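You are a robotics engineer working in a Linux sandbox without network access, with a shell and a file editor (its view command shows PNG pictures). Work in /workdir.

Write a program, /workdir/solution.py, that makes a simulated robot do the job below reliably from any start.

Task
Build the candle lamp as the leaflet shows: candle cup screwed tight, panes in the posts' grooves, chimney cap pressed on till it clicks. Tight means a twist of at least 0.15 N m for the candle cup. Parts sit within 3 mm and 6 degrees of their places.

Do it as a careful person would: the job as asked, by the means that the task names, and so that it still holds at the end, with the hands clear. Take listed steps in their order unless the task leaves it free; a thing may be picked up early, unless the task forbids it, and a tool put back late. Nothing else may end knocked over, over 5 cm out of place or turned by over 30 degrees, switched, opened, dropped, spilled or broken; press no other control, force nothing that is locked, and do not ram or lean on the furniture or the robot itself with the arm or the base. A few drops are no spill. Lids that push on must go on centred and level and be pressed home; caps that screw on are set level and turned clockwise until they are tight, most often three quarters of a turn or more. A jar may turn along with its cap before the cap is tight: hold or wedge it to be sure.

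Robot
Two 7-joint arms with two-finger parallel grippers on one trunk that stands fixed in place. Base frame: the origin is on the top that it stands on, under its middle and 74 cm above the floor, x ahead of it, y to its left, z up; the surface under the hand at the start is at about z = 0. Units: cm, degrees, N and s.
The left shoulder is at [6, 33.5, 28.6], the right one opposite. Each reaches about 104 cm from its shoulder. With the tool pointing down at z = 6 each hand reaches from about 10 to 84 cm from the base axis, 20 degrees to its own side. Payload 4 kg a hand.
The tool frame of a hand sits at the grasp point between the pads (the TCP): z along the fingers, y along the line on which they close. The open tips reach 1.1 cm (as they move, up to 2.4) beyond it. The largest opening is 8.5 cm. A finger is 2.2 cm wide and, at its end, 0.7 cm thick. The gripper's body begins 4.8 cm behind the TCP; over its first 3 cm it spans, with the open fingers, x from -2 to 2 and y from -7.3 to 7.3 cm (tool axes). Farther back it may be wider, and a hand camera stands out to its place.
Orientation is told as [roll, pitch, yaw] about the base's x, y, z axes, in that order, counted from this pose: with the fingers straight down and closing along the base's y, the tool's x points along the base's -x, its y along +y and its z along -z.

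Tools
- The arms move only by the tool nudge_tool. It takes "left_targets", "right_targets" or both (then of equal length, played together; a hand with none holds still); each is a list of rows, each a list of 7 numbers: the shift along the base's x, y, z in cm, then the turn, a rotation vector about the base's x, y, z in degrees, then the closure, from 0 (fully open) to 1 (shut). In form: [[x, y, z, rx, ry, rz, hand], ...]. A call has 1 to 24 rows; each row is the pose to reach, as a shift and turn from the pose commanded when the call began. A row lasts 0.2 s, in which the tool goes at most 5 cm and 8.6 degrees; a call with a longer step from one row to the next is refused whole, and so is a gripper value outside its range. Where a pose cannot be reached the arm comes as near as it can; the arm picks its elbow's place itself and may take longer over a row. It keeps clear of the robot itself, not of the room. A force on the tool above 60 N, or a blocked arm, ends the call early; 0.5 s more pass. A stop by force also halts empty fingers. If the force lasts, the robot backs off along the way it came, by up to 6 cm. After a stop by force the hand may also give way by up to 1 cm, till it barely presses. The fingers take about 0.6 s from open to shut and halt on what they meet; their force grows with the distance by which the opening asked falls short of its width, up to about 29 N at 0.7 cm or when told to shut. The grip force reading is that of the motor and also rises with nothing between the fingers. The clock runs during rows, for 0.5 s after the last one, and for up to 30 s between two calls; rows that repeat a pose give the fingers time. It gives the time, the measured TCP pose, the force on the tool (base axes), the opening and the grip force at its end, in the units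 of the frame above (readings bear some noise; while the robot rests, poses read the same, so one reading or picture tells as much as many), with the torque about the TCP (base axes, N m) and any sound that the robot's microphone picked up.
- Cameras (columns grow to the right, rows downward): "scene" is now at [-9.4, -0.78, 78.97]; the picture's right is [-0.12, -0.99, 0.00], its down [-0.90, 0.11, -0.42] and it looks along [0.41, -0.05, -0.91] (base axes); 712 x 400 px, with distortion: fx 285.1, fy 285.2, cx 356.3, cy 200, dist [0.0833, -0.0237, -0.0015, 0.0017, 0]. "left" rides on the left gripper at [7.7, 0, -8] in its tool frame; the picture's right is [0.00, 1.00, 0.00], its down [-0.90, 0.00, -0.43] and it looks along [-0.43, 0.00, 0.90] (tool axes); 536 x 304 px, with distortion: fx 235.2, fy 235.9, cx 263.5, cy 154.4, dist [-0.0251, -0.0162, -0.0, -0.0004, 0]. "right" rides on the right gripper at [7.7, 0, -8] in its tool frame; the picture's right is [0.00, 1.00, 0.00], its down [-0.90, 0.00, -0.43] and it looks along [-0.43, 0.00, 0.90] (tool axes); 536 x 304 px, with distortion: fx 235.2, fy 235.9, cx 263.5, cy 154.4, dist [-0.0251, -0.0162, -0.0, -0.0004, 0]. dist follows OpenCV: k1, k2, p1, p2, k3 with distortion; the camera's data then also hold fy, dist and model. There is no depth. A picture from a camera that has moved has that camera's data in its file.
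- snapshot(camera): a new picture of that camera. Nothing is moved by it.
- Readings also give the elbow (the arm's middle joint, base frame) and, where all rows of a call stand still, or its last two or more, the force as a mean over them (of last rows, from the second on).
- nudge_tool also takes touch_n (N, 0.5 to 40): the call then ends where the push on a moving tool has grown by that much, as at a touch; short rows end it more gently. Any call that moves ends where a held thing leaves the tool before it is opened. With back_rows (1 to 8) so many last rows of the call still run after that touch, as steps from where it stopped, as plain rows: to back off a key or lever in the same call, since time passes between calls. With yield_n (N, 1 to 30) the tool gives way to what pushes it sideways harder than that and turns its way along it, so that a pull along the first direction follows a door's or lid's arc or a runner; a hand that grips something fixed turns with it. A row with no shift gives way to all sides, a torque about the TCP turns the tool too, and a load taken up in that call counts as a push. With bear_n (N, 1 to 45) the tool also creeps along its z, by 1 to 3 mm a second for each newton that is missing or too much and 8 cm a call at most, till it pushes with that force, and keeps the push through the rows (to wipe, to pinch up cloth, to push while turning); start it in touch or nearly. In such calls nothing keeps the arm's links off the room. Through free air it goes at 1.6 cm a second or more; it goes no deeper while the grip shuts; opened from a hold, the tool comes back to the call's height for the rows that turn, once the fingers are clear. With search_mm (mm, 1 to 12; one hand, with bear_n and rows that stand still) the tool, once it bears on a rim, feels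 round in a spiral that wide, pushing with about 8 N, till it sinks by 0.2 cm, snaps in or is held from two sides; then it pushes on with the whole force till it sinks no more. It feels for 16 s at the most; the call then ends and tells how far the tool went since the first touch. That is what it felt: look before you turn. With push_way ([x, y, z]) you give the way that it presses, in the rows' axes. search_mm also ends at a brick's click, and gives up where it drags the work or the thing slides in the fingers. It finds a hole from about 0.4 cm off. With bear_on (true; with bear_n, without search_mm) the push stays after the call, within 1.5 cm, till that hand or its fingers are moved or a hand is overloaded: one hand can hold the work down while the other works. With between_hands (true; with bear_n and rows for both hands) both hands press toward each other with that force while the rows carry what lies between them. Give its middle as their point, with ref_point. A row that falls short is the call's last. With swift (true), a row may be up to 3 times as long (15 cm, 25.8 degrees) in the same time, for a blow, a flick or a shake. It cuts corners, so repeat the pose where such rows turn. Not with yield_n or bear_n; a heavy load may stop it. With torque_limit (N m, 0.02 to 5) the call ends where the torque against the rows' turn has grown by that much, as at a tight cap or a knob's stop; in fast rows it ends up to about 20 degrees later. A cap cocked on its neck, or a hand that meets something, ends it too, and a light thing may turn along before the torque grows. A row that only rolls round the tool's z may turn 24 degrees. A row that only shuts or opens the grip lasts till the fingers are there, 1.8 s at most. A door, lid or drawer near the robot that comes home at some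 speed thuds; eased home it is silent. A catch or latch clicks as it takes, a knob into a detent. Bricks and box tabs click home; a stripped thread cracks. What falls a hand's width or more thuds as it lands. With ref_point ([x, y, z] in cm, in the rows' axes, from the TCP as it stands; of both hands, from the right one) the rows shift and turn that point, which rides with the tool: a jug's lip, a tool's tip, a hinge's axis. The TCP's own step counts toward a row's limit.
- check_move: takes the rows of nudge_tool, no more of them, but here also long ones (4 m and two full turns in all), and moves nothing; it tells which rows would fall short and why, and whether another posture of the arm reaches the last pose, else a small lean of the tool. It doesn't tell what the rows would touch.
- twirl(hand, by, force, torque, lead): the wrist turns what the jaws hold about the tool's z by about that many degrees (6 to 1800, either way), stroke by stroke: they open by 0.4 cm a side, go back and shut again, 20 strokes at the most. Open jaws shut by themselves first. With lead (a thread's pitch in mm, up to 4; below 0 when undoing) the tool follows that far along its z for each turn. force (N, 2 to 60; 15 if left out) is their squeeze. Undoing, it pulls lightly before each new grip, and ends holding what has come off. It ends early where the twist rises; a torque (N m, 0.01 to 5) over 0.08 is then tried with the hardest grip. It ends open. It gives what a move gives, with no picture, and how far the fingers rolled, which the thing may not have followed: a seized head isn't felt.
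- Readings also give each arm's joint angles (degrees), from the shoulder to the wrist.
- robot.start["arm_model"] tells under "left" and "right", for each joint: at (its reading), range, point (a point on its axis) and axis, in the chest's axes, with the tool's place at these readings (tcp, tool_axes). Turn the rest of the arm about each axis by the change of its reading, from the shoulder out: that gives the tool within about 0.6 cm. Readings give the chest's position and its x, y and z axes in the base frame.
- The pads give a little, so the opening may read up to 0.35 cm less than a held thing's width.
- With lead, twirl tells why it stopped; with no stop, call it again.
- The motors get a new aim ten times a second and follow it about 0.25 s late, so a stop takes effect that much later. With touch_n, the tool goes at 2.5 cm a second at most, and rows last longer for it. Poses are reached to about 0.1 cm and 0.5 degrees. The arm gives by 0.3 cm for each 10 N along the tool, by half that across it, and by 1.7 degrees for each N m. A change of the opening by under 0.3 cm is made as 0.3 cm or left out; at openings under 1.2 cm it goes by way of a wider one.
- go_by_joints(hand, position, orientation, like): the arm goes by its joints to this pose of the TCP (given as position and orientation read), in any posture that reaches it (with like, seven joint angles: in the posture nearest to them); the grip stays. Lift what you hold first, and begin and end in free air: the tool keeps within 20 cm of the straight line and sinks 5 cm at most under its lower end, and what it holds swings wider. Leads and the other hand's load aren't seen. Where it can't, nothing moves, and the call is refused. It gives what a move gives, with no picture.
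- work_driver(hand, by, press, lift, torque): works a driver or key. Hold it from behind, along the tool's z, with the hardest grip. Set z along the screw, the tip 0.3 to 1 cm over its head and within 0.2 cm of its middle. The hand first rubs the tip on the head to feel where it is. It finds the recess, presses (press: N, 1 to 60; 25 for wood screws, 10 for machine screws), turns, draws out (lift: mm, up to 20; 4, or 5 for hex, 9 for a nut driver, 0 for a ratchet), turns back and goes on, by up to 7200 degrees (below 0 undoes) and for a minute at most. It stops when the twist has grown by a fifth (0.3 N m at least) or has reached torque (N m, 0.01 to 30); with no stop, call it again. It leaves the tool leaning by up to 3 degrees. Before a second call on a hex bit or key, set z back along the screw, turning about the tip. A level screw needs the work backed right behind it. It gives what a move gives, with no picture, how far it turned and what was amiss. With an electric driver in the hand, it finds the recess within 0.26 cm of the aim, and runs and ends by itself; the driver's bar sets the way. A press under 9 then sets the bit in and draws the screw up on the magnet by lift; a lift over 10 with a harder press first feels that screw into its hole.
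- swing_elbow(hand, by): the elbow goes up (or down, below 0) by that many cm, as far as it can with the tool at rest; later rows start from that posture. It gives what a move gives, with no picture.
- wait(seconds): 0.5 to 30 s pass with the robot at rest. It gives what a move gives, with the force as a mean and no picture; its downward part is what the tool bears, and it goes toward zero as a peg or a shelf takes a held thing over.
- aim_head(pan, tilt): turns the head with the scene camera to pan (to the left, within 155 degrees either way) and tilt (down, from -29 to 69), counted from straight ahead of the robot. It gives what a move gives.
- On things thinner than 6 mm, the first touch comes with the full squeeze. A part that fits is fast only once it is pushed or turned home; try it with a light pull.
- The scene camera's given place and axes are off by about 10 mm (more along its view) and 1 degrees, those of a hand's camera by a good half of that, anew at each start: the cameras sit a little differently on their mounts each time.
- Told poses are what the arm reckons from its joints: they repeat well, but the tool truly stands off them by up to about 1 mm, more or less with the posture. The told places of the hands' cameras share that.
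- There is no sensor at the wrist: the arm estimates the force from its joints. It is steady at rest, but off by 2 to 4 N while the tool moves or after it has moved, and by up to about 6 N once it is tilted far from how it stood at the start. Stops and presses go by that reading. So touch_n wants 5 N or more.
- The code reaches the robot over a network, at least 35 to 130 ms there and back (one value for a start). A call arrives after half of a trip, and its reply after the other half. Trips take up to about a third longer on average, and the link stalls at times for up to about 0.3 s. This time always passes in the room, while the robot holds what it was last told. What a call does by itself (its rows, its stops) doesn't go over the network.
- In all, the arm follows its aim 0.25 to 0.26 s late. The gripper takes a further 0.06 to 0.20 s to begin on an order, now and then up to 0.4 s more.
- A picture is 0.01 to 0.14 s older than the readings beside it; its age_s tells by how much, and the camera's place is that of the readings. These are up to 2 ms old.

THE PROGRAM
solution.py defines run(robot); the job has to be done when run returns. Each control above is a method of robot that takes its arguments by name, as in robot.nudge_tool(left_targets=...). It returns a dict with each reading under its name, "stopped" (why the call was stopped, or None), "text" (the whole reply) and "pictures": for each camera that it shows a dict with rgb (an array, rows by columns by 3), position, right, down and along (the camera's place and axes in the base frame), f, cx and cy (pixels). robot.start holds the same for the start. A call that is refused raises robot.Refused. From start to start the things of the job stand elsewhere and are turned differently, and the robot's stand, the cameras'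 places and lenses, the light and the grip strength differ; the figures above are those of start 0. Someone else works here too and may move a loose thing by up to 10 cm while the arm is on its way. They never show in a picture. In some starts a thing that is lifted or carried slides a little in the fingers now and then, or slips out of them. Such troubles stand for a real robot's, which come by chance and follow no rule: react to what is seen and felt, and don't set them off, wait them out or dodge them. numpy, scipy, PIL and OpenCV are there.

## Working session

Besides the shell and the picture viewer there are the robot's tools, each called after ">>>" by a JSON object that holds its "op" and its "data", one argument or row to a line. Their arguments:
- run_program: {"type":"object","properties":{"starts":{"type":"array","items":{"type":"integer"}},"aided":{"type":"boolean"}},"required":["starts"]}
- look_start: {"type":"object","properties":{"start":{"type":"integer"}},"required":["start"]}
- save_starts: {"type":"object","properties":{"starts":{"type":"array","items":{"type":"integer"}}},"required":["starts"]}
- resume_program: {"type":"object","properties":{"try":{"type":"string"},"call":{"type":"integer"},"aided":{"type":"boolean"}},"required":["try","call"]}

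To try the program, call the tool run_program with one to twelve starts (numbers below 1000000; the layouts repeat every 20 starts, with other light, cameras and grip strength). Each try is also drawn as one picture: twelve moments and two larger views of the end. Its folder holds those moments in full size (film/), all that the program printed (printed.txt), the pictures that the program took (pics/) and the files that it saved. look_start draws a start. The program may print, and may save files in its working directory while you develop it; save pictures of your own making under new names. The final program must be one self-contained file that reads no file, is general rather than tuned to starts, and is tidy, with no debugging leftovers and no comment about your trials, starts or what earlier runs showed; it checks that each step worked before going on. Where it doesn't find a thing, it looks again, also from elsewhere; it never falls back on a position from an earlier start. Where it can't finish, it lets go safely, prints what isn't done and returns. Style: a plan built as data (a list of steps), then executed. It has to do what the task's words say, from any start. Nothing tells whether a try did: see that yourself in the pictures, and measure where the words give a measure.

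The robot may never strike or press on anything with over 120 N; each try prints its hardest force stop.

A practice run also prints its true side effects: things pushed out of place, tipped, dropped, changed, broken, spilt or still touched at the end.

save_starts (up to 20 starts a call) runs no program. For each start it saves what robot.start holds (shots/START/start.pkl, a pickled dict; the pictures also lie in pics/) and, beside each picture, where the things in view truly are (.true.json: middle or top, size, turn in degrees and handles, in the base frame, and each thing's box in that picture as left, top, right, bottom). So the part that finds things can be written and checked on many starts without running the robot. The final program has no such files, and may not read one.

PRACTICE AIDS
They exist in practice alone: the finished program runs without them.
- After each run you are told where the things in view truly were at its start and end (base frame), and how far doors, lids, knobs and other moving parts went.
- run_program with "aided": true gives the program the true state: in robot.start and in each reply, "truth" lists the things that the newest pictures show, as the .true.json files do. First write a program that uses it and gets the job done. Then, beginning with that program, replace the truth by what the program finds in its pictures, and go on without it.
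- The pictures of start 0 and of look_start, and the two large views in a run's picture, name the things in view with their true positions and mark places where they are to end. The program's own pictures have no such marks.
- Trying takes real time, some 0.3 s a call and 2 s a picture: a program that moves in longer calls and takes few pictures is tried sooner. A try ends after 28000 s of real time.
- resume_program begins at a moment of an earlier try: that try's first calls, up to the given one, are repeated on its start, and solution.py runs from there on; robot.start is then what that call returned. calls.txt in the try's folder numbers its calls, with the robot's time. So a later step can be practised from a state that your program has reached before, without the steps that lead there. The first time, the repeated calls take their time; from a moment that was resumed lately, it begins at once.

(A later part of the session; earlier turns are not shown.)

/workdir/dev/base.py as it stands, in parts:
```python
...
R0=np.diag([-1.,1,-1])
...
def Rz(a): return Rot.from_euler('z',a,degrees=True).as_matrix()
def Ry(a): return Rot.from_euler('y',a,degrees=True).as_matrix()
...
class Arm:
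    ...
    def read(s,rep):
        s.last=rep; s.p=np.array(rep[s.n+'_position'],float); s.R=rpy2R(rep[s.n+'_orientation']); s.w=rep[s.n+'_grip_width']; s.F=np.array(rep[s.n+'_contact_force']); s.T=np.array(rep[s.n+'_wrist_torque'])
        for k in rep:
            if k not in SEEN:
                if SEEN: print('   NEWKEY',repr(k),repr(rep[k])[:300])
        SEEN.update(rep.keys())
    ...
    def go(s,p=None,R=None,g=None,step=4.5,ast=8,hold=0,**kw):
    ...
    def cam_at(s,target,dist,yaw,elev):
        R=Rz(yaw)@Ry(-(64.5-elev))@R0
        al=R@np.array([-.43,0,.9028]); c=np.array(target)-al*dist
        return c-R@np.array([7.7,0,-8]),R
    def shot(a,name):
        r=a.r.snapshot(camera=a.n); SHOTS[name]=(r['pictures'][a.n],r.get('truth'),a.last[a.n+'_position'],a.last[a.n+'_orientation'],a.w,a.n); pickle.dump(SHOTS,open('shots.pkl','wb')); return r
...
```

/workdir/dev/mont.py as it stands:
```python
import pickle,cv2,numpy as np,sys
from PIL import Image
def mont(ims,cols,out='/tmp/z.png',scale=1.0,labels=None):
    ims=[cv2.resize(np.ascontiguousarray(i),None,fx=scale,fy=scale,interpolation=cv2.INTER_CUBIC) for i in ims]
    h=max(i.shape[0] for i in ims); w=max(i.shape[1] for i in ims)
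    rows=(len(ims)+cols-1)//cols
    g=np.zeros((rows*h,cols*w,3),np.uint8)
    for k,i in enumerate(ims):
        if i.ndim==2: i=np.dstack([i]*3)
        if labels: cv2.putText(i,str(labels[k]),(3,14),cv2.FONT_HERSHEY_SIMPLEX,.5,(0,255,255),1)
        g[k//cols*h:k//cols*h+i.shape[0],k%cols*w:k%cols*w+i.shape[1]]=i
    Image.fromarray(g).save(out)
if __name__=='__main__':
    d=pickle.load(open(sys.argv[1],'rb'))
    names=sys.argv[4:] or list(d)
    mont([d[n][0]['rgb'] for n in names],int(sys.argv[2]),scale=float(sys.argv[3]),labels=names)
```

```bash
cd /workdir; grep -E "^(foot|post|pane|cup|dish|cand|roof|frame|   NEW|SHORT|right hand)" runs/005_start1/printed.txt | cut -c1-220; python3 dev/mont.py runs/005_start1/shots.pkl 2 1.8 post0 post1 post2 post3 post4 post5
```

```text
   NEWKEY "left joints allow a turn about the tool's z of" [320.0, -90.0]
   NEWKEY "right joints allow a turn about the tool's z of" [360.0, -40.0]
   NEWKEY 'left_mean force' [1.49, -2.02, -0.08]
   NEWKEY 'right_mean force' [-0.16, 0.64, 1.69]
foot0 [31.39  0.6   6.19] [31.36  0.5   6.22] [49.4, 35.2, -4.4, 110.1, 4.0, 34.8, 123.6]
foot1 [33.01  0.6   5.46] [32.99  0.63  5.4 ] [35.2, 48.8, -7.7, 89.1, -11.9, 62.6, 146.1]
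foot2 [29.5  -1.08  6.64] [29.48 -1.12  6.65] [58.9, 32.5, 7.9, 115.0, -8.1, 33.0, 44.6]
foot3 [27.85  0.89  6.64] [27.86  0.83  6.65] [72.3, 34.0, 21.6, 114.1, -20.6, 35.6, -47.0]
   NEWKEY 'right hand out of reach, approached as far as the arm can' "row 18 (row 18: the arm would meet the robot's body; short by 0.2 cm and 3.0 degrees)"
SHORT [20.74 12.5  24.  ] [22.15 10.26 24.09] right_orientation: [0.0, -0.3, 33.5]
right hand out of reach, approached as far as the arm can: row 18 (row 18: the arm would meet the robot's body; short by 0.2 cm and 3.0 degrees)
SHORT [20.74 12.5  17.33] [22.15 10.23 23.98] ight_orientation: [-0.1, -0.3, 33.6]
right hand out of reach, approached as far as the arm can: row 1 (row 1: the arm would meet the robot's body; short by 1.5 cm and 7.0 degrees)
post0 [20.74 12.5  17.33] [22.15 10.23 23.98] [114.0, 43.9, 82.4, 90.5, -43.7, 84.0, -175.5]
SHORT [24.01 14.5  24.  ] [22.15 10.23 23.98] ]
right hand out of reach, approached as far as the arm can: row 1 (row 1: the arm would meet the robot's body; short by 0.8 cm and 7.0 degrees)
SHORT [24.01 14.5  16.96] [22.15 10.24 23.98] 
right hand out of reach, approached as far as the arm can: row 1 (row 1: the arm would meet the robot's body; short by 1.4 cm and 7.0 degrees)
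post1 [24.01 14.5  16.96] [22.15 10.24 23.98] [114.0, 43.9, 82.4, 90.5, -43.7, 84.0, -175.5]
SHORT [14.61 12.04 24.  ] [22.15 10.24 23.98] 
right hand out of reach, approached as far as the arm can: row 1 (row 1: the arm would meet the robot's body; short by 1.6 cm and 6.0 degrees)
SHORT [14.61 12.04 17.31] [22.15 10.23 23.98] 
right hand out of reach, approached as far as the arm can: row 1 (row 1: the arm would meet the robot's body; short by 2.0 cm and 6.0 degrees)
post2 [14.61 12.04 17.31] [22.15 10.23 23.98] [114.0, 43.9, 82.4, 90.5, -43.7, 84.0, -175.5]
post3 [25.   13.6  18.42] [24.99 13.6  18.31] [101.8, 30.9, 59.4, 111.7, -61.5, 48.7, -99.0]
SHORT [34.01 14.5  24.  ] [31.74 14.21 23.84] ientation: [7.9, 13.9, 24.0]
right hand out of reach, approached as far as the arm can: row 11 (row 11: joint 6, 7 at its end (1 is at the shoulder); short by 0.9 cm and 10.0 degrees)
SHORT [34.01 14.5  16.96] [31.82 14.1  23.64] t_orientation: [8.0, 13.9, 23.5]
right hand out of reach, approached as far as the arm can: row 1 (row 1: joint 6, 7 at its end (1 is at the shoulder); short by 1.5 cm and 6.0 degrees)
post4 [34.01 14.5  16.96] [31.82 14.1  23.64] [84.7, 62.8, 91.9, 65.8, -72.3, 117.0, -175.5]
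SHORT [19.35 17.26 24.  ] [31.67 14.01 23.93] orientation: [7.9, 13.9, 23.6]
right hand out of reach, approached as far as the arm can: row 1 (row 1: joint 6, 7 at its end (1 is at the shoulder); short by 1.4 cm and 7.0 degrees)
SHORT [19.35 17.26 18.06] [31.44 13.94 23.75] orientation: [7.9, 12.8, 22.2]
right hand out of reach, approached as far as the arm can: row 1 (row 1: joint 6, 7 at its end (1 is at the shoulder); short by 1.3 cm and 6.0 degrees)
post5 [19.35 17.26 18.06] [31.44 13.94 23.75] [86.4, 63.5, 94.9, 68.2, -73.4, 117.3, -175.2]
pane0 [ 25.58 -11.3   15.64] [ 25.66 -11.31  15.64] [105.1, 61.0, 111.8, 128.0, -54.1, 87.4, -152.1]
pane1 [ 34.51 -11.3   15.96] [ 34.49 -11.21  16.01] [70.6, 60.1, 85.3, 98.3, -50.2, 104.9, -155.2]
SHORT [31.   -7.09 24.  ] [ 33.47 -10.21  23.85] ientation: [-7.8, 12.8, -27.1]
right hand out of reach, approached as far as the arm can: row 5 (row 5: joint 6, 7 at its end (1 is at the shoulder); short by 0.6 cm and 9.0 degrees)
SHORT [31.   -7.09 17.18] [ 33.38 -10.28  23.78] rientation: [-7.8, 12.8, -27.6]
right hand out of reach, approached as far as the arm can: row 1 (row 1: joint 6, 7 at its end (1 is at the shoulder); short by 0.8 cm and 7.0 degrees)
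pane2 [31.   -7.09 17.18] [ 33.38 -10.28  23.78] [79.7, 64.4, 111.2, 98.9, -51.5, 117.2, -175.5]
SHORT [ 18.16 -11.3   24.  ] [ 26.95 -10.74  24.03] 
right hand out of reach, approached as far as the arm can: row 4 (row 4: the arm would meet the robot's body; short by 2.2 cm and 7.0 degrees)
SHORT [ 18.16 -11.3   14.31] [ 25.46 -10.8   22.39] 22.39]
right hand out of reach, approached as far as the arm can: row 1 (row 1: the arm would meet the robot's body; short by 1.1 cm and 2.0 degrees)
pane3 [ 18.16 -11.3   14.31] [ 25.46 -10.8   22.39] [99.6, 79.4, 141.9, 122.7, -50.6, 114.9, -153.1]
SHORT [ 45.1  -11.93  24.  ] [ 31.66 -11.24  24.05] entation: [0.6, -6.6, -37.0]
right hand out of reach, approached as far as the arm can: row 4 (row 4: joint 6, 7 at its end (1 is at the shoulder); short by 1.7 cm and 7.0 degrees)
SHORT [ 45.1  -11.93   5.29] [ 31.74 -11.35  23.76] entation: [1.0, -6.4, -37.5]
right hand out of reach, approached as far as the arm can: row 1 (row 1: joint 6, 7 at its end (1 is at the shoulder); short by 3.0 cm and 7.0 degrees)
cup0 [ 45.1  -11.93   5.29] [ 31.74 -11.35  23.76] [88.1, 77.1, 136.5, 114.2, -55.5, 117.3, -175.4]
SHORT [ 45.1  -13.02  24.  ] [ 31.84 -11.48  23.97] ientation: [1.0, -6.4, -37.5]
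right hand out of reach, approached as far as the arm can: row 1 (row 1: joint 6, 7 at its end (1 is at the shoulder); short by 1.6 cm and 7.0 degrees)
SHORT [ 45.1  -13.02   4.59] [ 32.07 -11.59  23.6 ] entation: [1.3, -5.8, -38.4]
right hand out of reach, approached as far as the arm can: row 1 (row 1: joint 6, 7 at its end (1 is at the shoulder); short by 2.6 cm and 7.0 degrees)
cup1 [ 45.1  -13.02   4.59] [ 32.07 -11.59  23.6 ] [87.2, 76.8, 136.0, 114.4, -55.9, 117.3, -175.5]
SHORT [45.1  -9.64 24.  ] [ 32.04 -11.65  24.04] entation: [1.3, -5.8, -38.3]
right hand out of reach, approached as far as the arm can: row 1 (row 1: joint 6, 7 at its end (1 is at the shoulder); short by 1.9 cm and 8.0 degrees)
SHORT [45.1  -9.64  6.93] [ 32.12 -11.76  23.89] _orientation: [1.3, -5.8, -38.4]
right hand out of reach, approached as far as the arm can: row 1 (row 1: joint 6, 7 at its end (1 is at the shoulder); short by 3.0 cm and 7.0 degrees)
cup2 [45.1  -9.64  6.93] [ 32.12 -11.76  23.89] [87.0, 76.4, 136.1, 114.1, -55.5, 117.2, -175.4]
dish0 [43.1  12.62  3.09] [43.07 12.62  3.01] [68.5, 72.4, 37.7, 42.7, -20.5, 89.5, -135.6]
dish1 [43.1  11.01  4.39] [43.02 11.    4.54] [52.4, 49.3, 7.8, 81.9, -12.6, 46.3, -128.7]
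candle0 [42.7   2.29  7.85] [42.7   2.42  7.81] [43.9, 38.7, 6.7, 98.6, -18.7, 38.6, -114.7]
SHORT [40.98 28.23 24.  ] [41.32 23.08 23.93] 
right hand out of reach, approached as far as the arm can: row 7 (row 7: joint 7 at its end (1 is at the shoulder); short by 1.9 cm and 4.0 degrees)
SHORT [40.98 28.23  9.54] [41.23 23.4  22.77] ght_orientation: [0.9, -1.8, 41.1]
right hand out of reach, approached as far as the arm can: row 1 (row 1: joint 7 at its end (1 is at the shoulder); short by 2.6 cm and 2.0 degrees)
roof0 [40.98 28.23  9.54] [41.23 23.4  22.77] [75.6, 70.7, 103.3, 37.2, -89.4, 111.5, -175.1]
SHORT [41.23 23.4  24.  ] [41.11 23.39 23.4 ] ght_orientation: [0.8, -1.8, 41.6]
right hand out of reach, approached as far as the arm can: row 1 (row 1: joint 7 at its end (1 is at the shoulder); short by 0.7 cm and 0.0 degrees)
SHORT [42.94 29.36 24.  ] [41.11 23.41 23.36] ht_orientation: [0.9, -1.8, 41.6]
right hand out of reach, approached as far as the arm can: row 1 (row 1: joint 7 at its end (1 is at the shoulder); short by 1.6 cm and 7.0 degrees)
SHORT [42.94 29.36  9.46] [41.09 23.43 23.28] ht_orientation: [0.9, -1.8, 41.7]
right hand out of reach, approached as far as the arm can: row 1 (row 1: joint 7 at its end (1 is at the shoulder); short by 3.7 cm and 7.0 degrees)
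roof1 [42.94 29.36  9.46] [41.09 23.43 23.28] [75.6, 69.5, 100.8, 36.6, -86.9, 110.9, -175.0]
roof2 [39.21 26.41 10.35] [39.23 26.44 10.3 ] [94.4, 78.3, 94.1, 76.4, -92.6, 82.2, -136.9]
frame0 [ 12.81 -12.1    6.46] [ 12.86 -12.11   6.52] [97.1, 68.4, 89.9, 136.7, -59.3, 94.9, -144.3]
```

View /tmp/z.png

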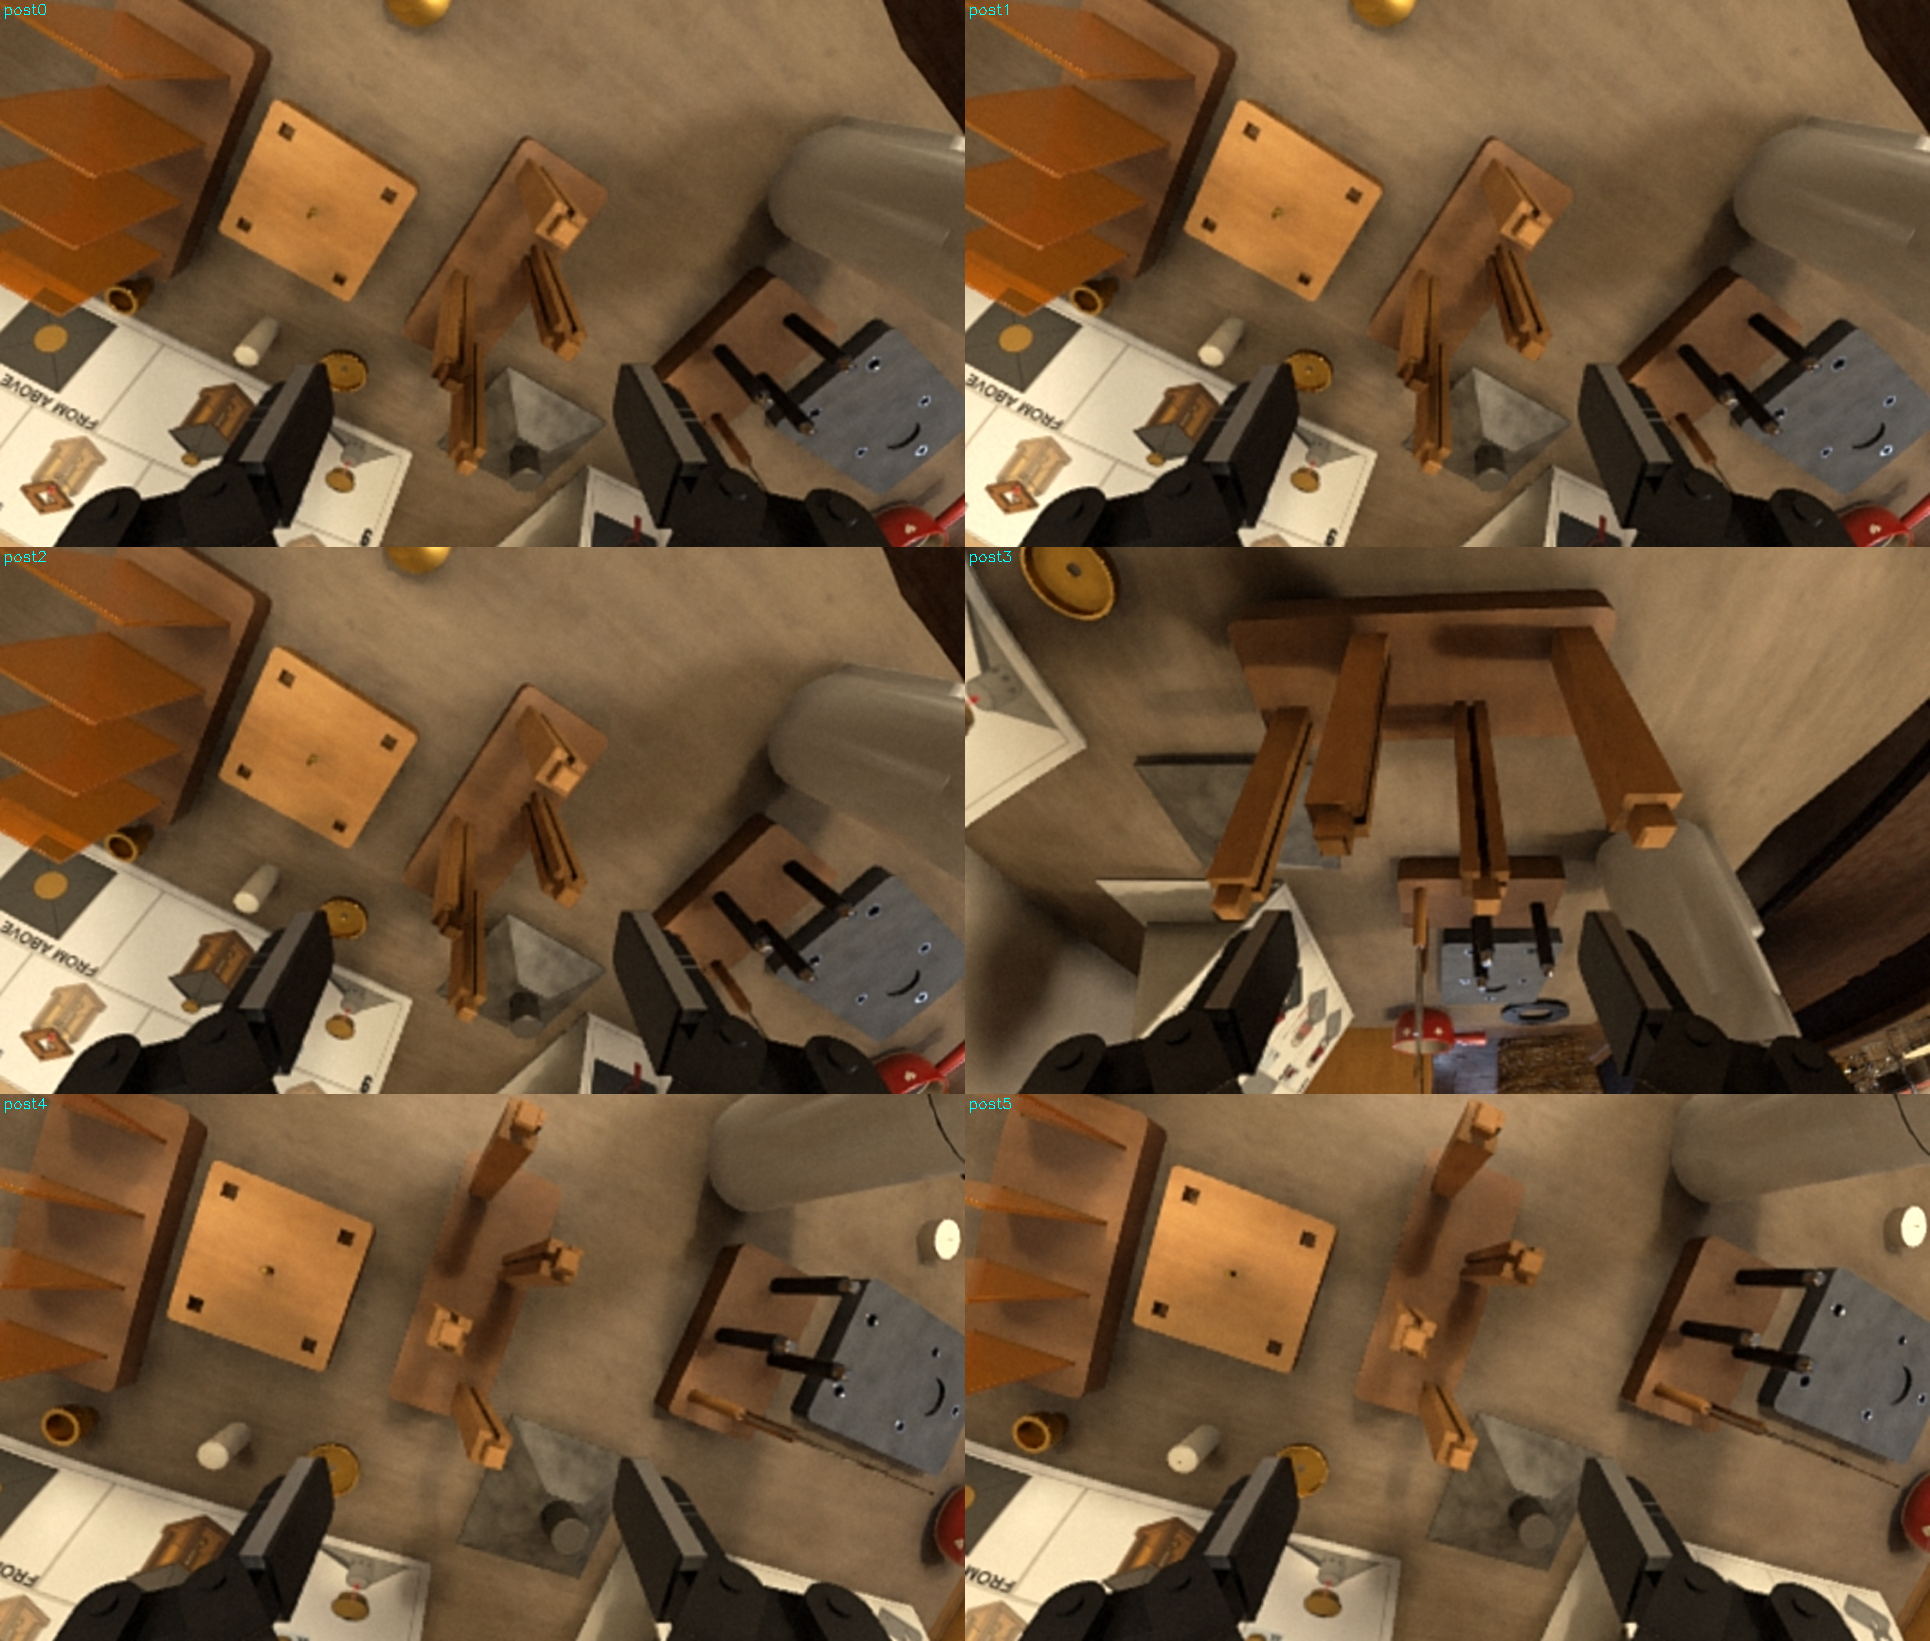

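```bash
cd /workdir; python3 - <<'E'
import pickle,numpy as np
from scipy.spatial.transform import Rotation as Rot
np.set_printoptions(precision=3,suppress=True,linewidth=200)
for s in (0,19):
  d=pickle.load(open(f'shots/{s}/start.pkl','rb'))
  for side in ('left','right'):
    m=d['arm_model'][side]
    P=np.array(m['point']+[m['tcp']]);A=np.array(m['axis']);T=np.array(m['tool_axes']).T
    for i in range(6,-1,-1):
        R=Rot.from_rotvec(A[i]/np.linalg.norm(A[i])*np.radians(-m['at'][i])).as_matrix()
        P[i+1:]=(P[i+1:]-P[i])@R.T+P[i]; A[i+1:]=A[i+1:]@R.T; T=R@T
    print(side);print(np.hstack([P[:7],A]));print(P[7],T.T.ravel())
E
python3 dev/mont.py runs/005_start1/shots.pkl 3 1.2 dish0 dish1 candle0 roof2 frame0 pane0 pane1 g0.4 g0.8
```

```text
left
[[  6.     33.    -12.83    0.      0.     -1.   ]
 [  6.002  33.54    0.      0.      1.      0.   ]
 [  6.     34.179  21.036   0.      0.      1.   ]
 [  6.003  33.54   42.081   0.      1.      0.   ]
 [  6.004  32.904  62.923   0.     -0.      1.   ]
 [  6.008  32.88   73.516   0.      1.      0.   ]
 [  6.01   32.861  90.266   0.      0.      1.   ]]
[  6.012  32.857 104.466] [-1.  0.  0. -0. -1.  0.  0.  0.  1.]
right
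[[  6.    -33.    -12.83    0.      0.      1.   ]
 [  5.997 -33.539   0.     -0.      1.      0.   ]
 [  5.995 -34.171  21.043   0.     -0.     -1.   ]
 [  5.997 -33.537  42.078  -0.      1.      0.   ]
 [  5.989 -32.898  62.911   0.      0.     -1.   ]
 [  5.987 -32.881  73.505  -0.      1.     -0.   ]
 [  5.977 -32.861  90.255   0.     -0.     -1.   ]]
[  5.973 -32.852 104.455] [-1. -0. -0.  0. -1.  0. -0.  0.  1.]
left
[[  6.     33.    -12.83    0.      0.     -1.   ]
 [  5.999  33.542   0.     -0.      1.      0.   ]
 [  5.998  34.175  21.044   0.     -0.      1.   ]
 [  6.     33.533  42.081   0.      1.     -0.   ]
 [  6.002  32.905  62.926   0.      0.      1.   ]
 [  6.006  32.881  73.519   0.      1.     -0.   ]
 [  6.002  32.864  90.259   0.      0.      1.   ]]
[  5.996  32.873 104.469] [-1.  0.  0. -0. -1.  0.  0.  0.  1.]
right
[[  6.    -33.    -12.83    0.      0.      1.   ]
 [  6.004 -33.54    0.      0.      1.      0.   ]
 [  5.998 -34.178  21.039  -0.      0.     -1.   ]
 [  5.995 -33.539  42.073   0.      1.      0.   ]
 [  5.999 -32.898  62.925   0.      0.     -1.   ]
 [  5.993 -32.887  73.517   0.      1.      0.   ]
 [  5.997 -32.867  90.267  -0.      0.     -1.   ]]
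[  5.998 -32.872 104.467] [-1.  0.  0. -0. -1. -0.  0. -0.  1.]
```

View /tmp/z.png

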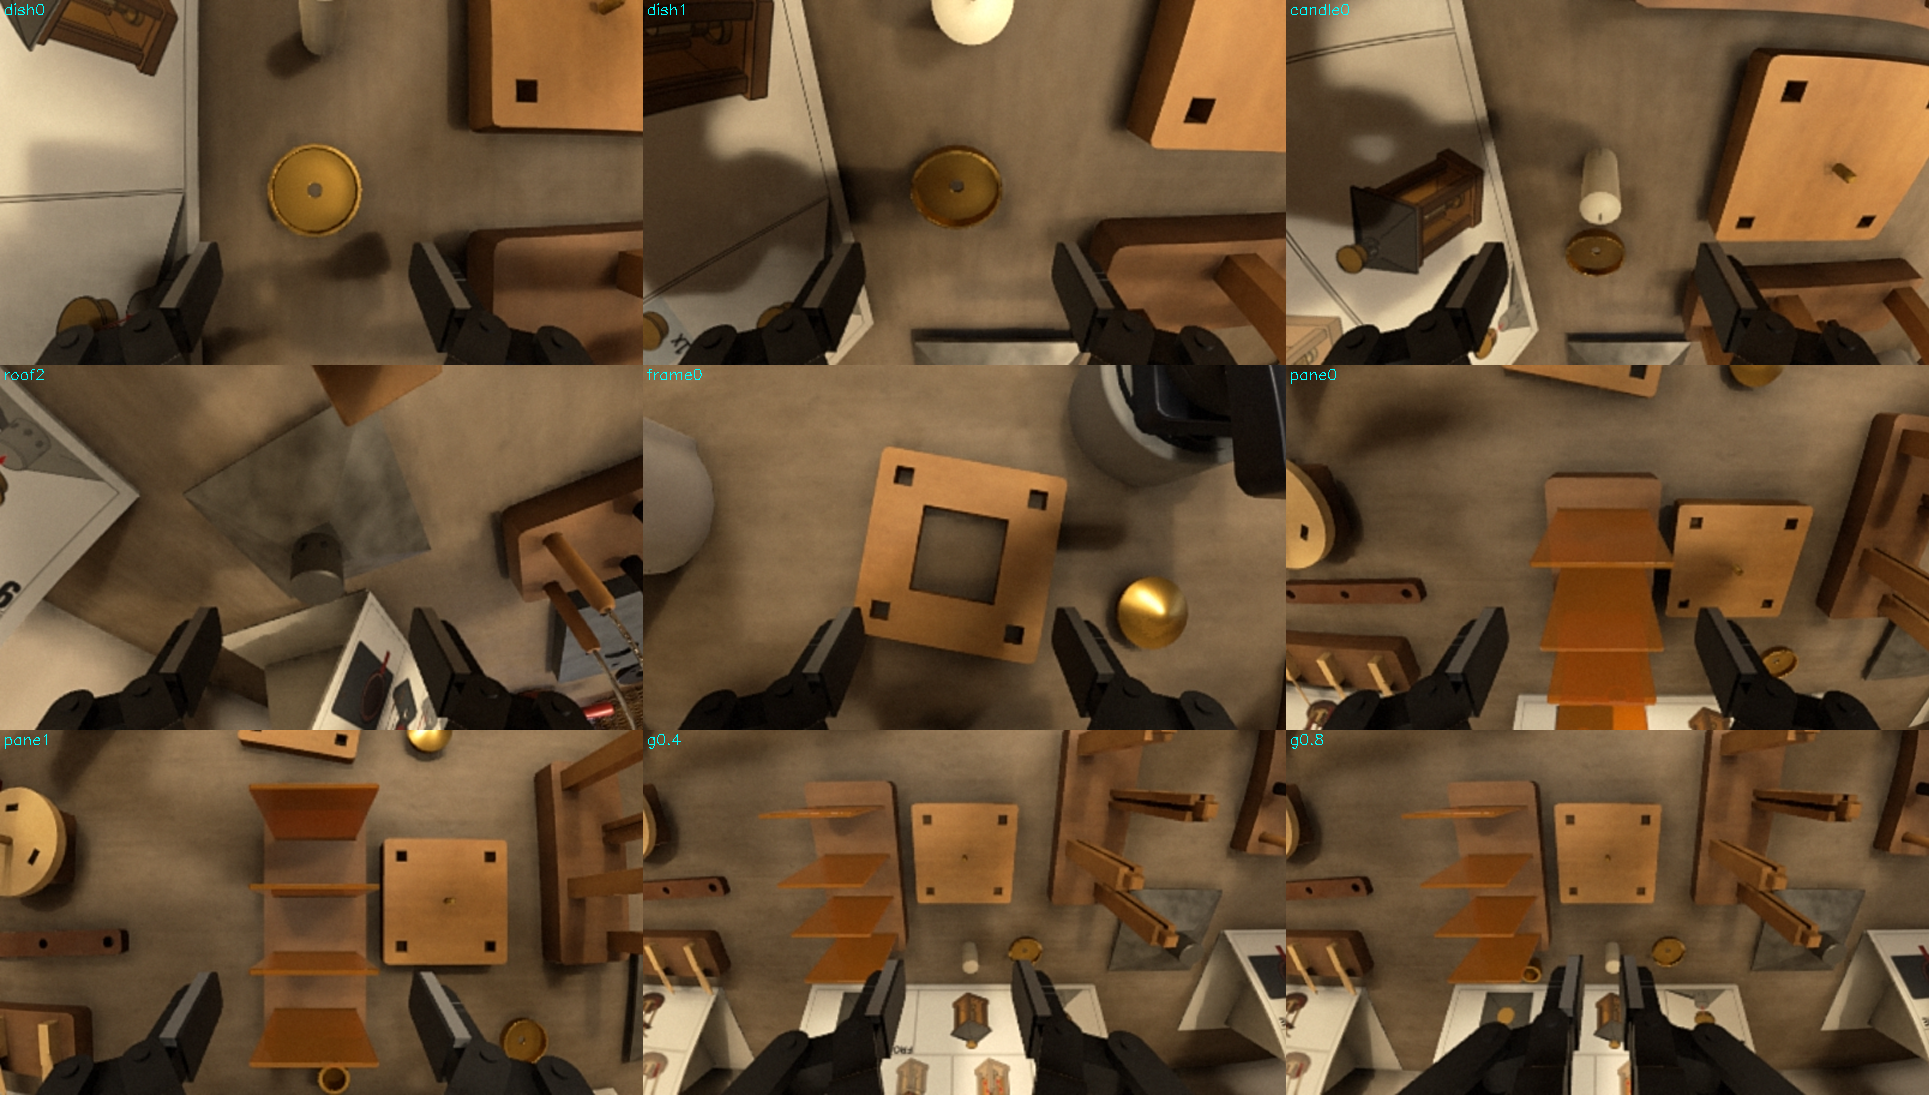

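```bash
cd /workdir/dev && cat > kin.py <<'E'
SH=np.array([6,-33.5,28.58]); L1,L2,L3=42.08,31.43,30.95
LIM=np.array([[-175,175],[-126,126],[-175,175],[2,145],[-175,175],[-117,117],[-175,175]],float)
MIR=np.diag([1.,-1,1])
def wrap(a): return (a+180)%360-180
def ik(side,p,R,psi=0.):
    p=np.array(p,float)
    if side=='left': p=MIR@p; R=MIR@R@MIR
    d=p-L3*R[:,2]-SH; D=np.linalg.norm(d)
    c=(D*D-L1*L1-L2*L2)/(2*L1*L2)
    if abs(c)>=1: return None
    q4=np.degrees(np.arccos(c)); u=d/D
    a=(D*D+L1*L1-L2*L2)/(2*D); r=np.sqrt(L1*L1-a*a)
    up=np.array([0,0,1.])-u[2]*u; up/=np.linalg.norm(up)
    out=np.cross(u,up)
    E=a*u+r*(np.cos(np.radians(psi))*up+np.sin(np.radians(psi))*out)
    e1=E/L1; e2=(d-E)/L2
    q1=np.degrees(np.arctan2(e1[1],e1[0])); q2=np.degrees(np.arccos(e1[2]))
    az=np.degrees(np.arctan2(d[1],d[0]))
    if abs(wrap(q1-az))>100: q1=wrap(q1+180); q2=-q2
    F=Rz(q1)@Ry(q2); f=F.T@e2
    q3=-np.degrees(np.arctan2(f[1],f[0]))
    F=F@Rz(-q3)@Ry(q4); W=F.T@R@np.diag([-1.,-1,1])
    q6=np.degrees(np.arccos(np.clip(W[2,2],-1,1))); q5=-np.degrees(np.arctan2(W[1,2],W[0,2])); q7=-np.degrees(np.arctan2(W[2,1],-W[2,0]))
    return np.array([q1,q2,q3,q4,q5,q6,q7])
def R2rpy(R): return Rot.from_matrix(R@R0.T).as_euler('xyz',degrees=True)
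def best_ik(side,p,R):
    best=None
    for psi in (10,0,20,-10,30,-20,40,50):
        q=ik(side,p,R,psi)
        if q is None: return None
        m=min((q-LIM[:,0]).min(),(LIM[:,1]-q).min())
        sc=min(m,25)-abs(psi-10)*.2
        if m>1 and (best is None or sc>best[0]): best=(sc,q)
    return None if best is None else best[1]
def jump(a,p,R):
    q=best_ik(a.n,p,R)
    if q is None: print('NOIK',p); return False
    try:
        rep=a.r.go_by_joints(hand=a.n,position=[float(v) for v in p],orientation=[float(v) for v in R2rpy(R)],like=[float(v) for v in q])
    except a.r.Refused as e:
        print('REFUSED',p,q,e); return False
    t0=a.last['t']; a.read(rep); print('jump',q.round(0),rep[a.n+'_joint angles'],a.p-p,round(rep['t']-t0,1),rep['stopped']); return True
def view(a,name,t,d,yaw,el,safe=27):
    p,R=a.cam_at(t,d,yaw,el)
    if a.p[2]<safe-.5: a.go([a.p[0],a.p[1],safe])
    if not jump(a,np.array([p[0],p[1],max(safe,p[2])]),R): return
    rep=a.go(p,R,hold=2); print(name,p,a.p,rep[a.n+'_joint angles'])
    a.shot(name)
E
cat > /tmp/t.py <<'E'
exec(open('/workdir/dev/base.py').read()); exec(open('/workdir/dev/kin.py').read())
for psi in range(-60,61,10): print(psi,ik('right',[42.17,-18.18,34.09],R0,psi),ik('left',[44.23,12.71,26.27],R0,psi))
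E
python3 /tmp/t.py
cat > ex4.py <<'E'
def run(robot):
    L=Arm(robot,'left'); Rr=Arm(robot,'right')
    jump(Rr,np.array([35,-50,35.]),Rz(180)@R0)
    v=lambda *a: view(L,*a)
    v('lfoot0',[29.5,.6,2],14,0,80); v('lfoot1',[29.5,.6,2],14,90,80); v('lfoot2',[29.5,.6,2],14,180,80);v('lfoot3',[29.5,.6,2],18,170,50); v('lfoot4',[29.5,.6,2],25,-120,90)
    v('post0',[18.2,12.5,14.5],12,0,64.5); v('post1',[20.5,14.5,15],12.5,0,90); v('post2',[20,14,11],18,0,40); v('post3',[25,14,13.5],14,90,50); v('post4',[30.5,14.5,15],12.5,180,90);v('post5',[28,14,8],22,170,50); v('post6',[23.1,16.7,14.5],12,180,64.5);v('post7',[23.1,16.7,15],12,90,90)
    v('pane0',[23.9,-11.3,11],14,0,64.5); v('pane1',[31,-11.3,12.5],14,90,90); v('pane2',[31,-11.3,8],20,90,55); v('pane3',[38.9,-11.3,6],22,180,50)
    v('cup0',[45.1,-9.6,2],12.5,90,64.5); v('cup1',[45.1,-9.6,2],13,90,88); v('cup2',[45.1,-9.6,2],14,90,45)
    v('roof0',[39.9,27.6,4],15,90,64.5); v('roof1',[39.9,27.6,4],16,90,90);v('roof2',[39.9,27.6,4],16,-120,45);v('roof3',[39.9,27.6,4],16,170,60)
    v('cap0',[12.9,-.3,1],14,180,60);v('cap1',[12.9,-.3,1],14,170,40)
    L.go([L.p[0],L.p[1],30])
E
cat base.py kin.py ex4.py > ../solution.py
```

```text
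-60 [  75.08   40.     99.1    87.54  -39.83   97.73 -159.67] [  74.77   46.34   89.88   90.97  -46.34   89.25 -164.15]
-50 [  75.99   34.17   91.71   87.54  -34.21   93.   -165.96] [  74.1    40.33   81.41   90.97  -40.07   83.72 -170.05]
-40 [  75.49   28.33   83.17   87.54  -28.11   88.94 -172.67] [  71.79   34.47   71.59   90.97  -33.17   78.9  -176.6 ]
-30 [  72.62   22.6    72.47   87.54  -21.56   85.64 -179.79] [ 67.05  28.97  59.57  90.97 -25.63  74.93 176.18]
-20 [ 65.36  17.29  57.53  87.54 -14.62  83.2  172.72] [ 58.73  24.22  44.14  90.97 -17.49  71.96 168.35]
-10 [ 49.76  13.04  34.33  87.54  -7.39  81.7  164.96] [ 45.68  20.82  24.09  90.97  -8.87  70.11 160.04]
0 [ 22.96  11.27  -0.    87.54   0.    81.2  157.04] [ 28.54  19.55   0.    90.97  -0.    69.49 151.46]
10 [ -3.84  13.04 -34.33  87.54   7.39  81.7  149.13] [ 11.4   20.82 -24.09  90.97   8.87  70.11 142.89]
20 [-19.45  17.29 -57.53  87.54  14.62  83.2  141.37] [ -1.65  24.22 -44.14  90.97  17.49  71.96 134.57]
30 [-26.71  22.6  -72.47  87.54  21.56  85.64 133.88] [ -9.97  28.97 -59.57  90.97  25.63  74.93 126.74]
40 [-29.58  28.33 -83.17  87.54  28.11  88.94 126.76] [-14.71  34.47 -71.59  90.97  33.17  78.9  119.52]
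50 [-30.08  34.17 -91.71  87.54  34.21  93.   120.05] [-17.03  40.33 -81.41  90.97  40.07  83.72 112.97]
60 [-29.17  40.   -99.1   87.54  39.83  97.73 113.76] [-17.69  46.34 -89.88  90.97  46.34  89.25 107.08]
```

>>> {"op": "run_program", "data": {
  "starts": [1],
  "aided": true
}}

```text
start 1: the program ran to its end; ended at 246 s after 105 calls; force stops 0; side effects: none; picture: runs/006_start1/film.png
truly, at the start (base frame, cm): lamp foot middle [29.5, 0.6, 1.7], turned -90.0 degrees; drip dish middle [43.1, 9.2, 0.5], turned -94.0 degrees; lamp candle middle [42.7, 1.4, 2.5], turned 77.0 degrees; grooved post middle [18.2, 12.5, 8.2], turned 92.0 degrees; grooved post middle [23.1, 16.7, 8.2], turned -178.0 degrees; grooved post middle [28.2, 12.8, 8.2], turned 92.0 degrees; grooved post middle [33.1, 17.0, 8.2], turned 92.0 degrees; amber pane middle [23.9, -11.3, 6.9], turned -90.0 degrees; amber pane middle [29.1, -11.3, 6.9], turned -90.0 degrees; amber pane middle [33.9, -11.3, 6.9], turned -90.0 degrees; amber pane middle [38.9, -11.3, 6.9], turned -90.0 degrees; lamp top frame middle [9.3, -12.1, 0.6], turned 80.0 degrees; lamp roof middle [39.9, 27.6, 3.3], turned 179.0 degrees; candle cup middle [45.1, -9.6, 1.5], turned 118.0 degrees; chimney cap middle [12.9, -0.3, 1.1], turned -134.0 degrees; fondue leaflet middle [49.5, 58.0, 13.3], turned -90.0 degrees
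truly, at the end (base frame, cm): lamp foot middle [29.5, 0.6, 1.7], turned -90.0 degrees; drip dish middle [43.1, 9.2, 0.5], turned -94.0 degrees; lamp candle middle [42.7, 1.4, 2.5], turned 77.0 degrees; grooved post middle [18.2, 12.5, 8.2], turned 92.0 degrees; grooved post middle [23.1, 16.7, 8.2], turned -178.0 degrees; grooved post middle [28.2, 12.8, 8.2], turned 92.0 degrees; grooved post middle [33.1, 17.0, 8.2], turned 92.0 degrees; amber pane middle [22.9, -11.5, 6.9], turned -89.0 degrees; amber pane middle [28.1, -11.4, 6.9], turned -89.0 degrees; amber pane middle [32.9, -11.3, 6.9], turned -89.0 degrees; amber pane middle [38.1, -11.2, 6.9], turned -89.0 degrees; lamp top frame middle [9.3, -12.1, 0.6], turned 80.0 degrees; lamp roof middle [39.9, 27.6, 3.3], turned 179.0 degrees; candle cup middle [43.6, -18.8, 1.5], turned 129.0 degrees; chimney cap middle [12.9, -0.3, 1.1], turned -134.0 degrees; carousel vane middle [44.3, -48.4, 2.9], turned 0.0 degrees
04]
right_orientation: [-0.1, 0.3, -179.9]
right_contact_force: [-0.7, -0.8, 1.8]
right_mean force: [-0.81, -0.74, 1.8]
right_wrist_torque: [0.14, -0.18, -0.05]
right_grip_width: 8.51
right_finger_force: 0.0
right_joint angles: [-89.7, 11.4, -69.9, 93.7, 10.6, 82.3, 18.9]
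right_elbow: [5.1, -40.7, 69.92]
left joints allow a turn about the tool's z of: [160.0, -230.0]
chest position: [-0.01, 0.01, 28.57]
chest axes: [[1.0, 0.0, 0.0004], [0.0, 1.0, -0.0001], [-0.0004, 0.0001, 1.0]]
head pan, tilt: [-8.6, 61.5]
cup2 [45.1  -9.56  6.93] [45.39 -9.83  9.05] [47.2, 61.2, -12.4, 49.4, 18.2, 86.4, 32.5]
SHORT [45.39 -9.83 27.  ] [45.07 -9.56 24.76] orce: 0.1
left_joint angles: [50.7, 54.9, -10.4, 33.6, 19.6, 107.8, 35.5]
left_elbow: [28.21, 6.8, 52.8]
right_position: [34.98, -50.03, 35.01]
right_orientation: [-0.1, 0.3, -179.9]
right_contact_force: [-0.8, -0.9, 1.8]
right_wrist_torque: [0.17, -0.16, -0.05]
right_grip_width: 8.51
right_finger_force: 0.0
right_joint angles: [-89.7, 11.4, -69.9, 93.7, 10.6, 82.3, 18.9]
right_elbow: [5.1, -40.7, 69.92]
left joints allow a turn about the tool's z of: [150.0, -220.0]
chest position: [-0.0, 0.01, 28.57]
chest axes: [[1.0, 0.0, 0.0], [0.0, 1.0, 0.0], [0.0, 0.0, 1.0]]
head pan, tilt: [-8.6, 61.5]
jump [-33.  10. -48. 106.   8.  67.  72.] [-31.8, 11.3, -45.6, 104.7, 8.7, 67.8, 73.7] [-0.02  0.    0.08] 4.4 None
roof0 [39.9  28.85  9.54] [39.88 28.79  9.5 ] [-18.4, 28.7, -33.8, 122.4, 27.0, 36.1, 55.5]
jump [-49.  13. -38. 107. -18.  68. 109.] [-49.6, 14.8, -38.0, 106.1, -17.0, 68.8, 109.4] [0.02 0.06 0.03] 2.7 None
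roof1 [39.9  31.11  9.46] [39.83 31.03  9.44] [-42.1, 34.3, -32.3, 121.5, -12.5, 35.3, 114.1]
jump [-28.  17. -29.  99.  -9.  76. -57.] [-28.1, 18.1, -27.9, 97.8, -8.7, 76.4, -56.2] [ 0.03 -0.01  0.02] 9.2 None
roof2 [40.59 28.79 10.35] [40.56 28.8  10.35] [-25.6, 33.7, -26.3, 112.3, -3.0, 47.6, -56.1]
jump [-22.  13. -39. 102.   8.  72.  -9.] [-21.2, 13.4, -37.3, 101.5, 8.3, 72.4, -8.4] [ 0.03 -0.03  0.02] 3.3 None
roof3 [39.59 27.65 10.49] [39.59 27.72 10.51] [-13.6, 28.7, -29.9, 117.8, 19.4, 43.1, -18.7]
jump [ 38.  11. -45. 105.   3.  68. -84.] [37.6, 11.7, -45.9, 104.6, 4.3, 68.0, -84.5] [0.   0.01 0.07] 4.6 None
cap0 [11.59 -0.3   5.76] [11.6  -0.31  5.72] [54.8, 33.8, -29.1, 124.3, 24.0, 28.4, -101.2]
jump [ 42.  19. -26.  98. -12.  79. -54.] [41.3, 19.3, -26.0, 97.7, -12.2, 78.6, -53.2] [ 0.01 -0.06  0.05] 2.3 None
cap1 [13.29 -0.37  5.92] [13.23 -0.32  5.88] [45.4, 40.6, -22.0, 113.1, -8.0, 43.6, -47.7]
```

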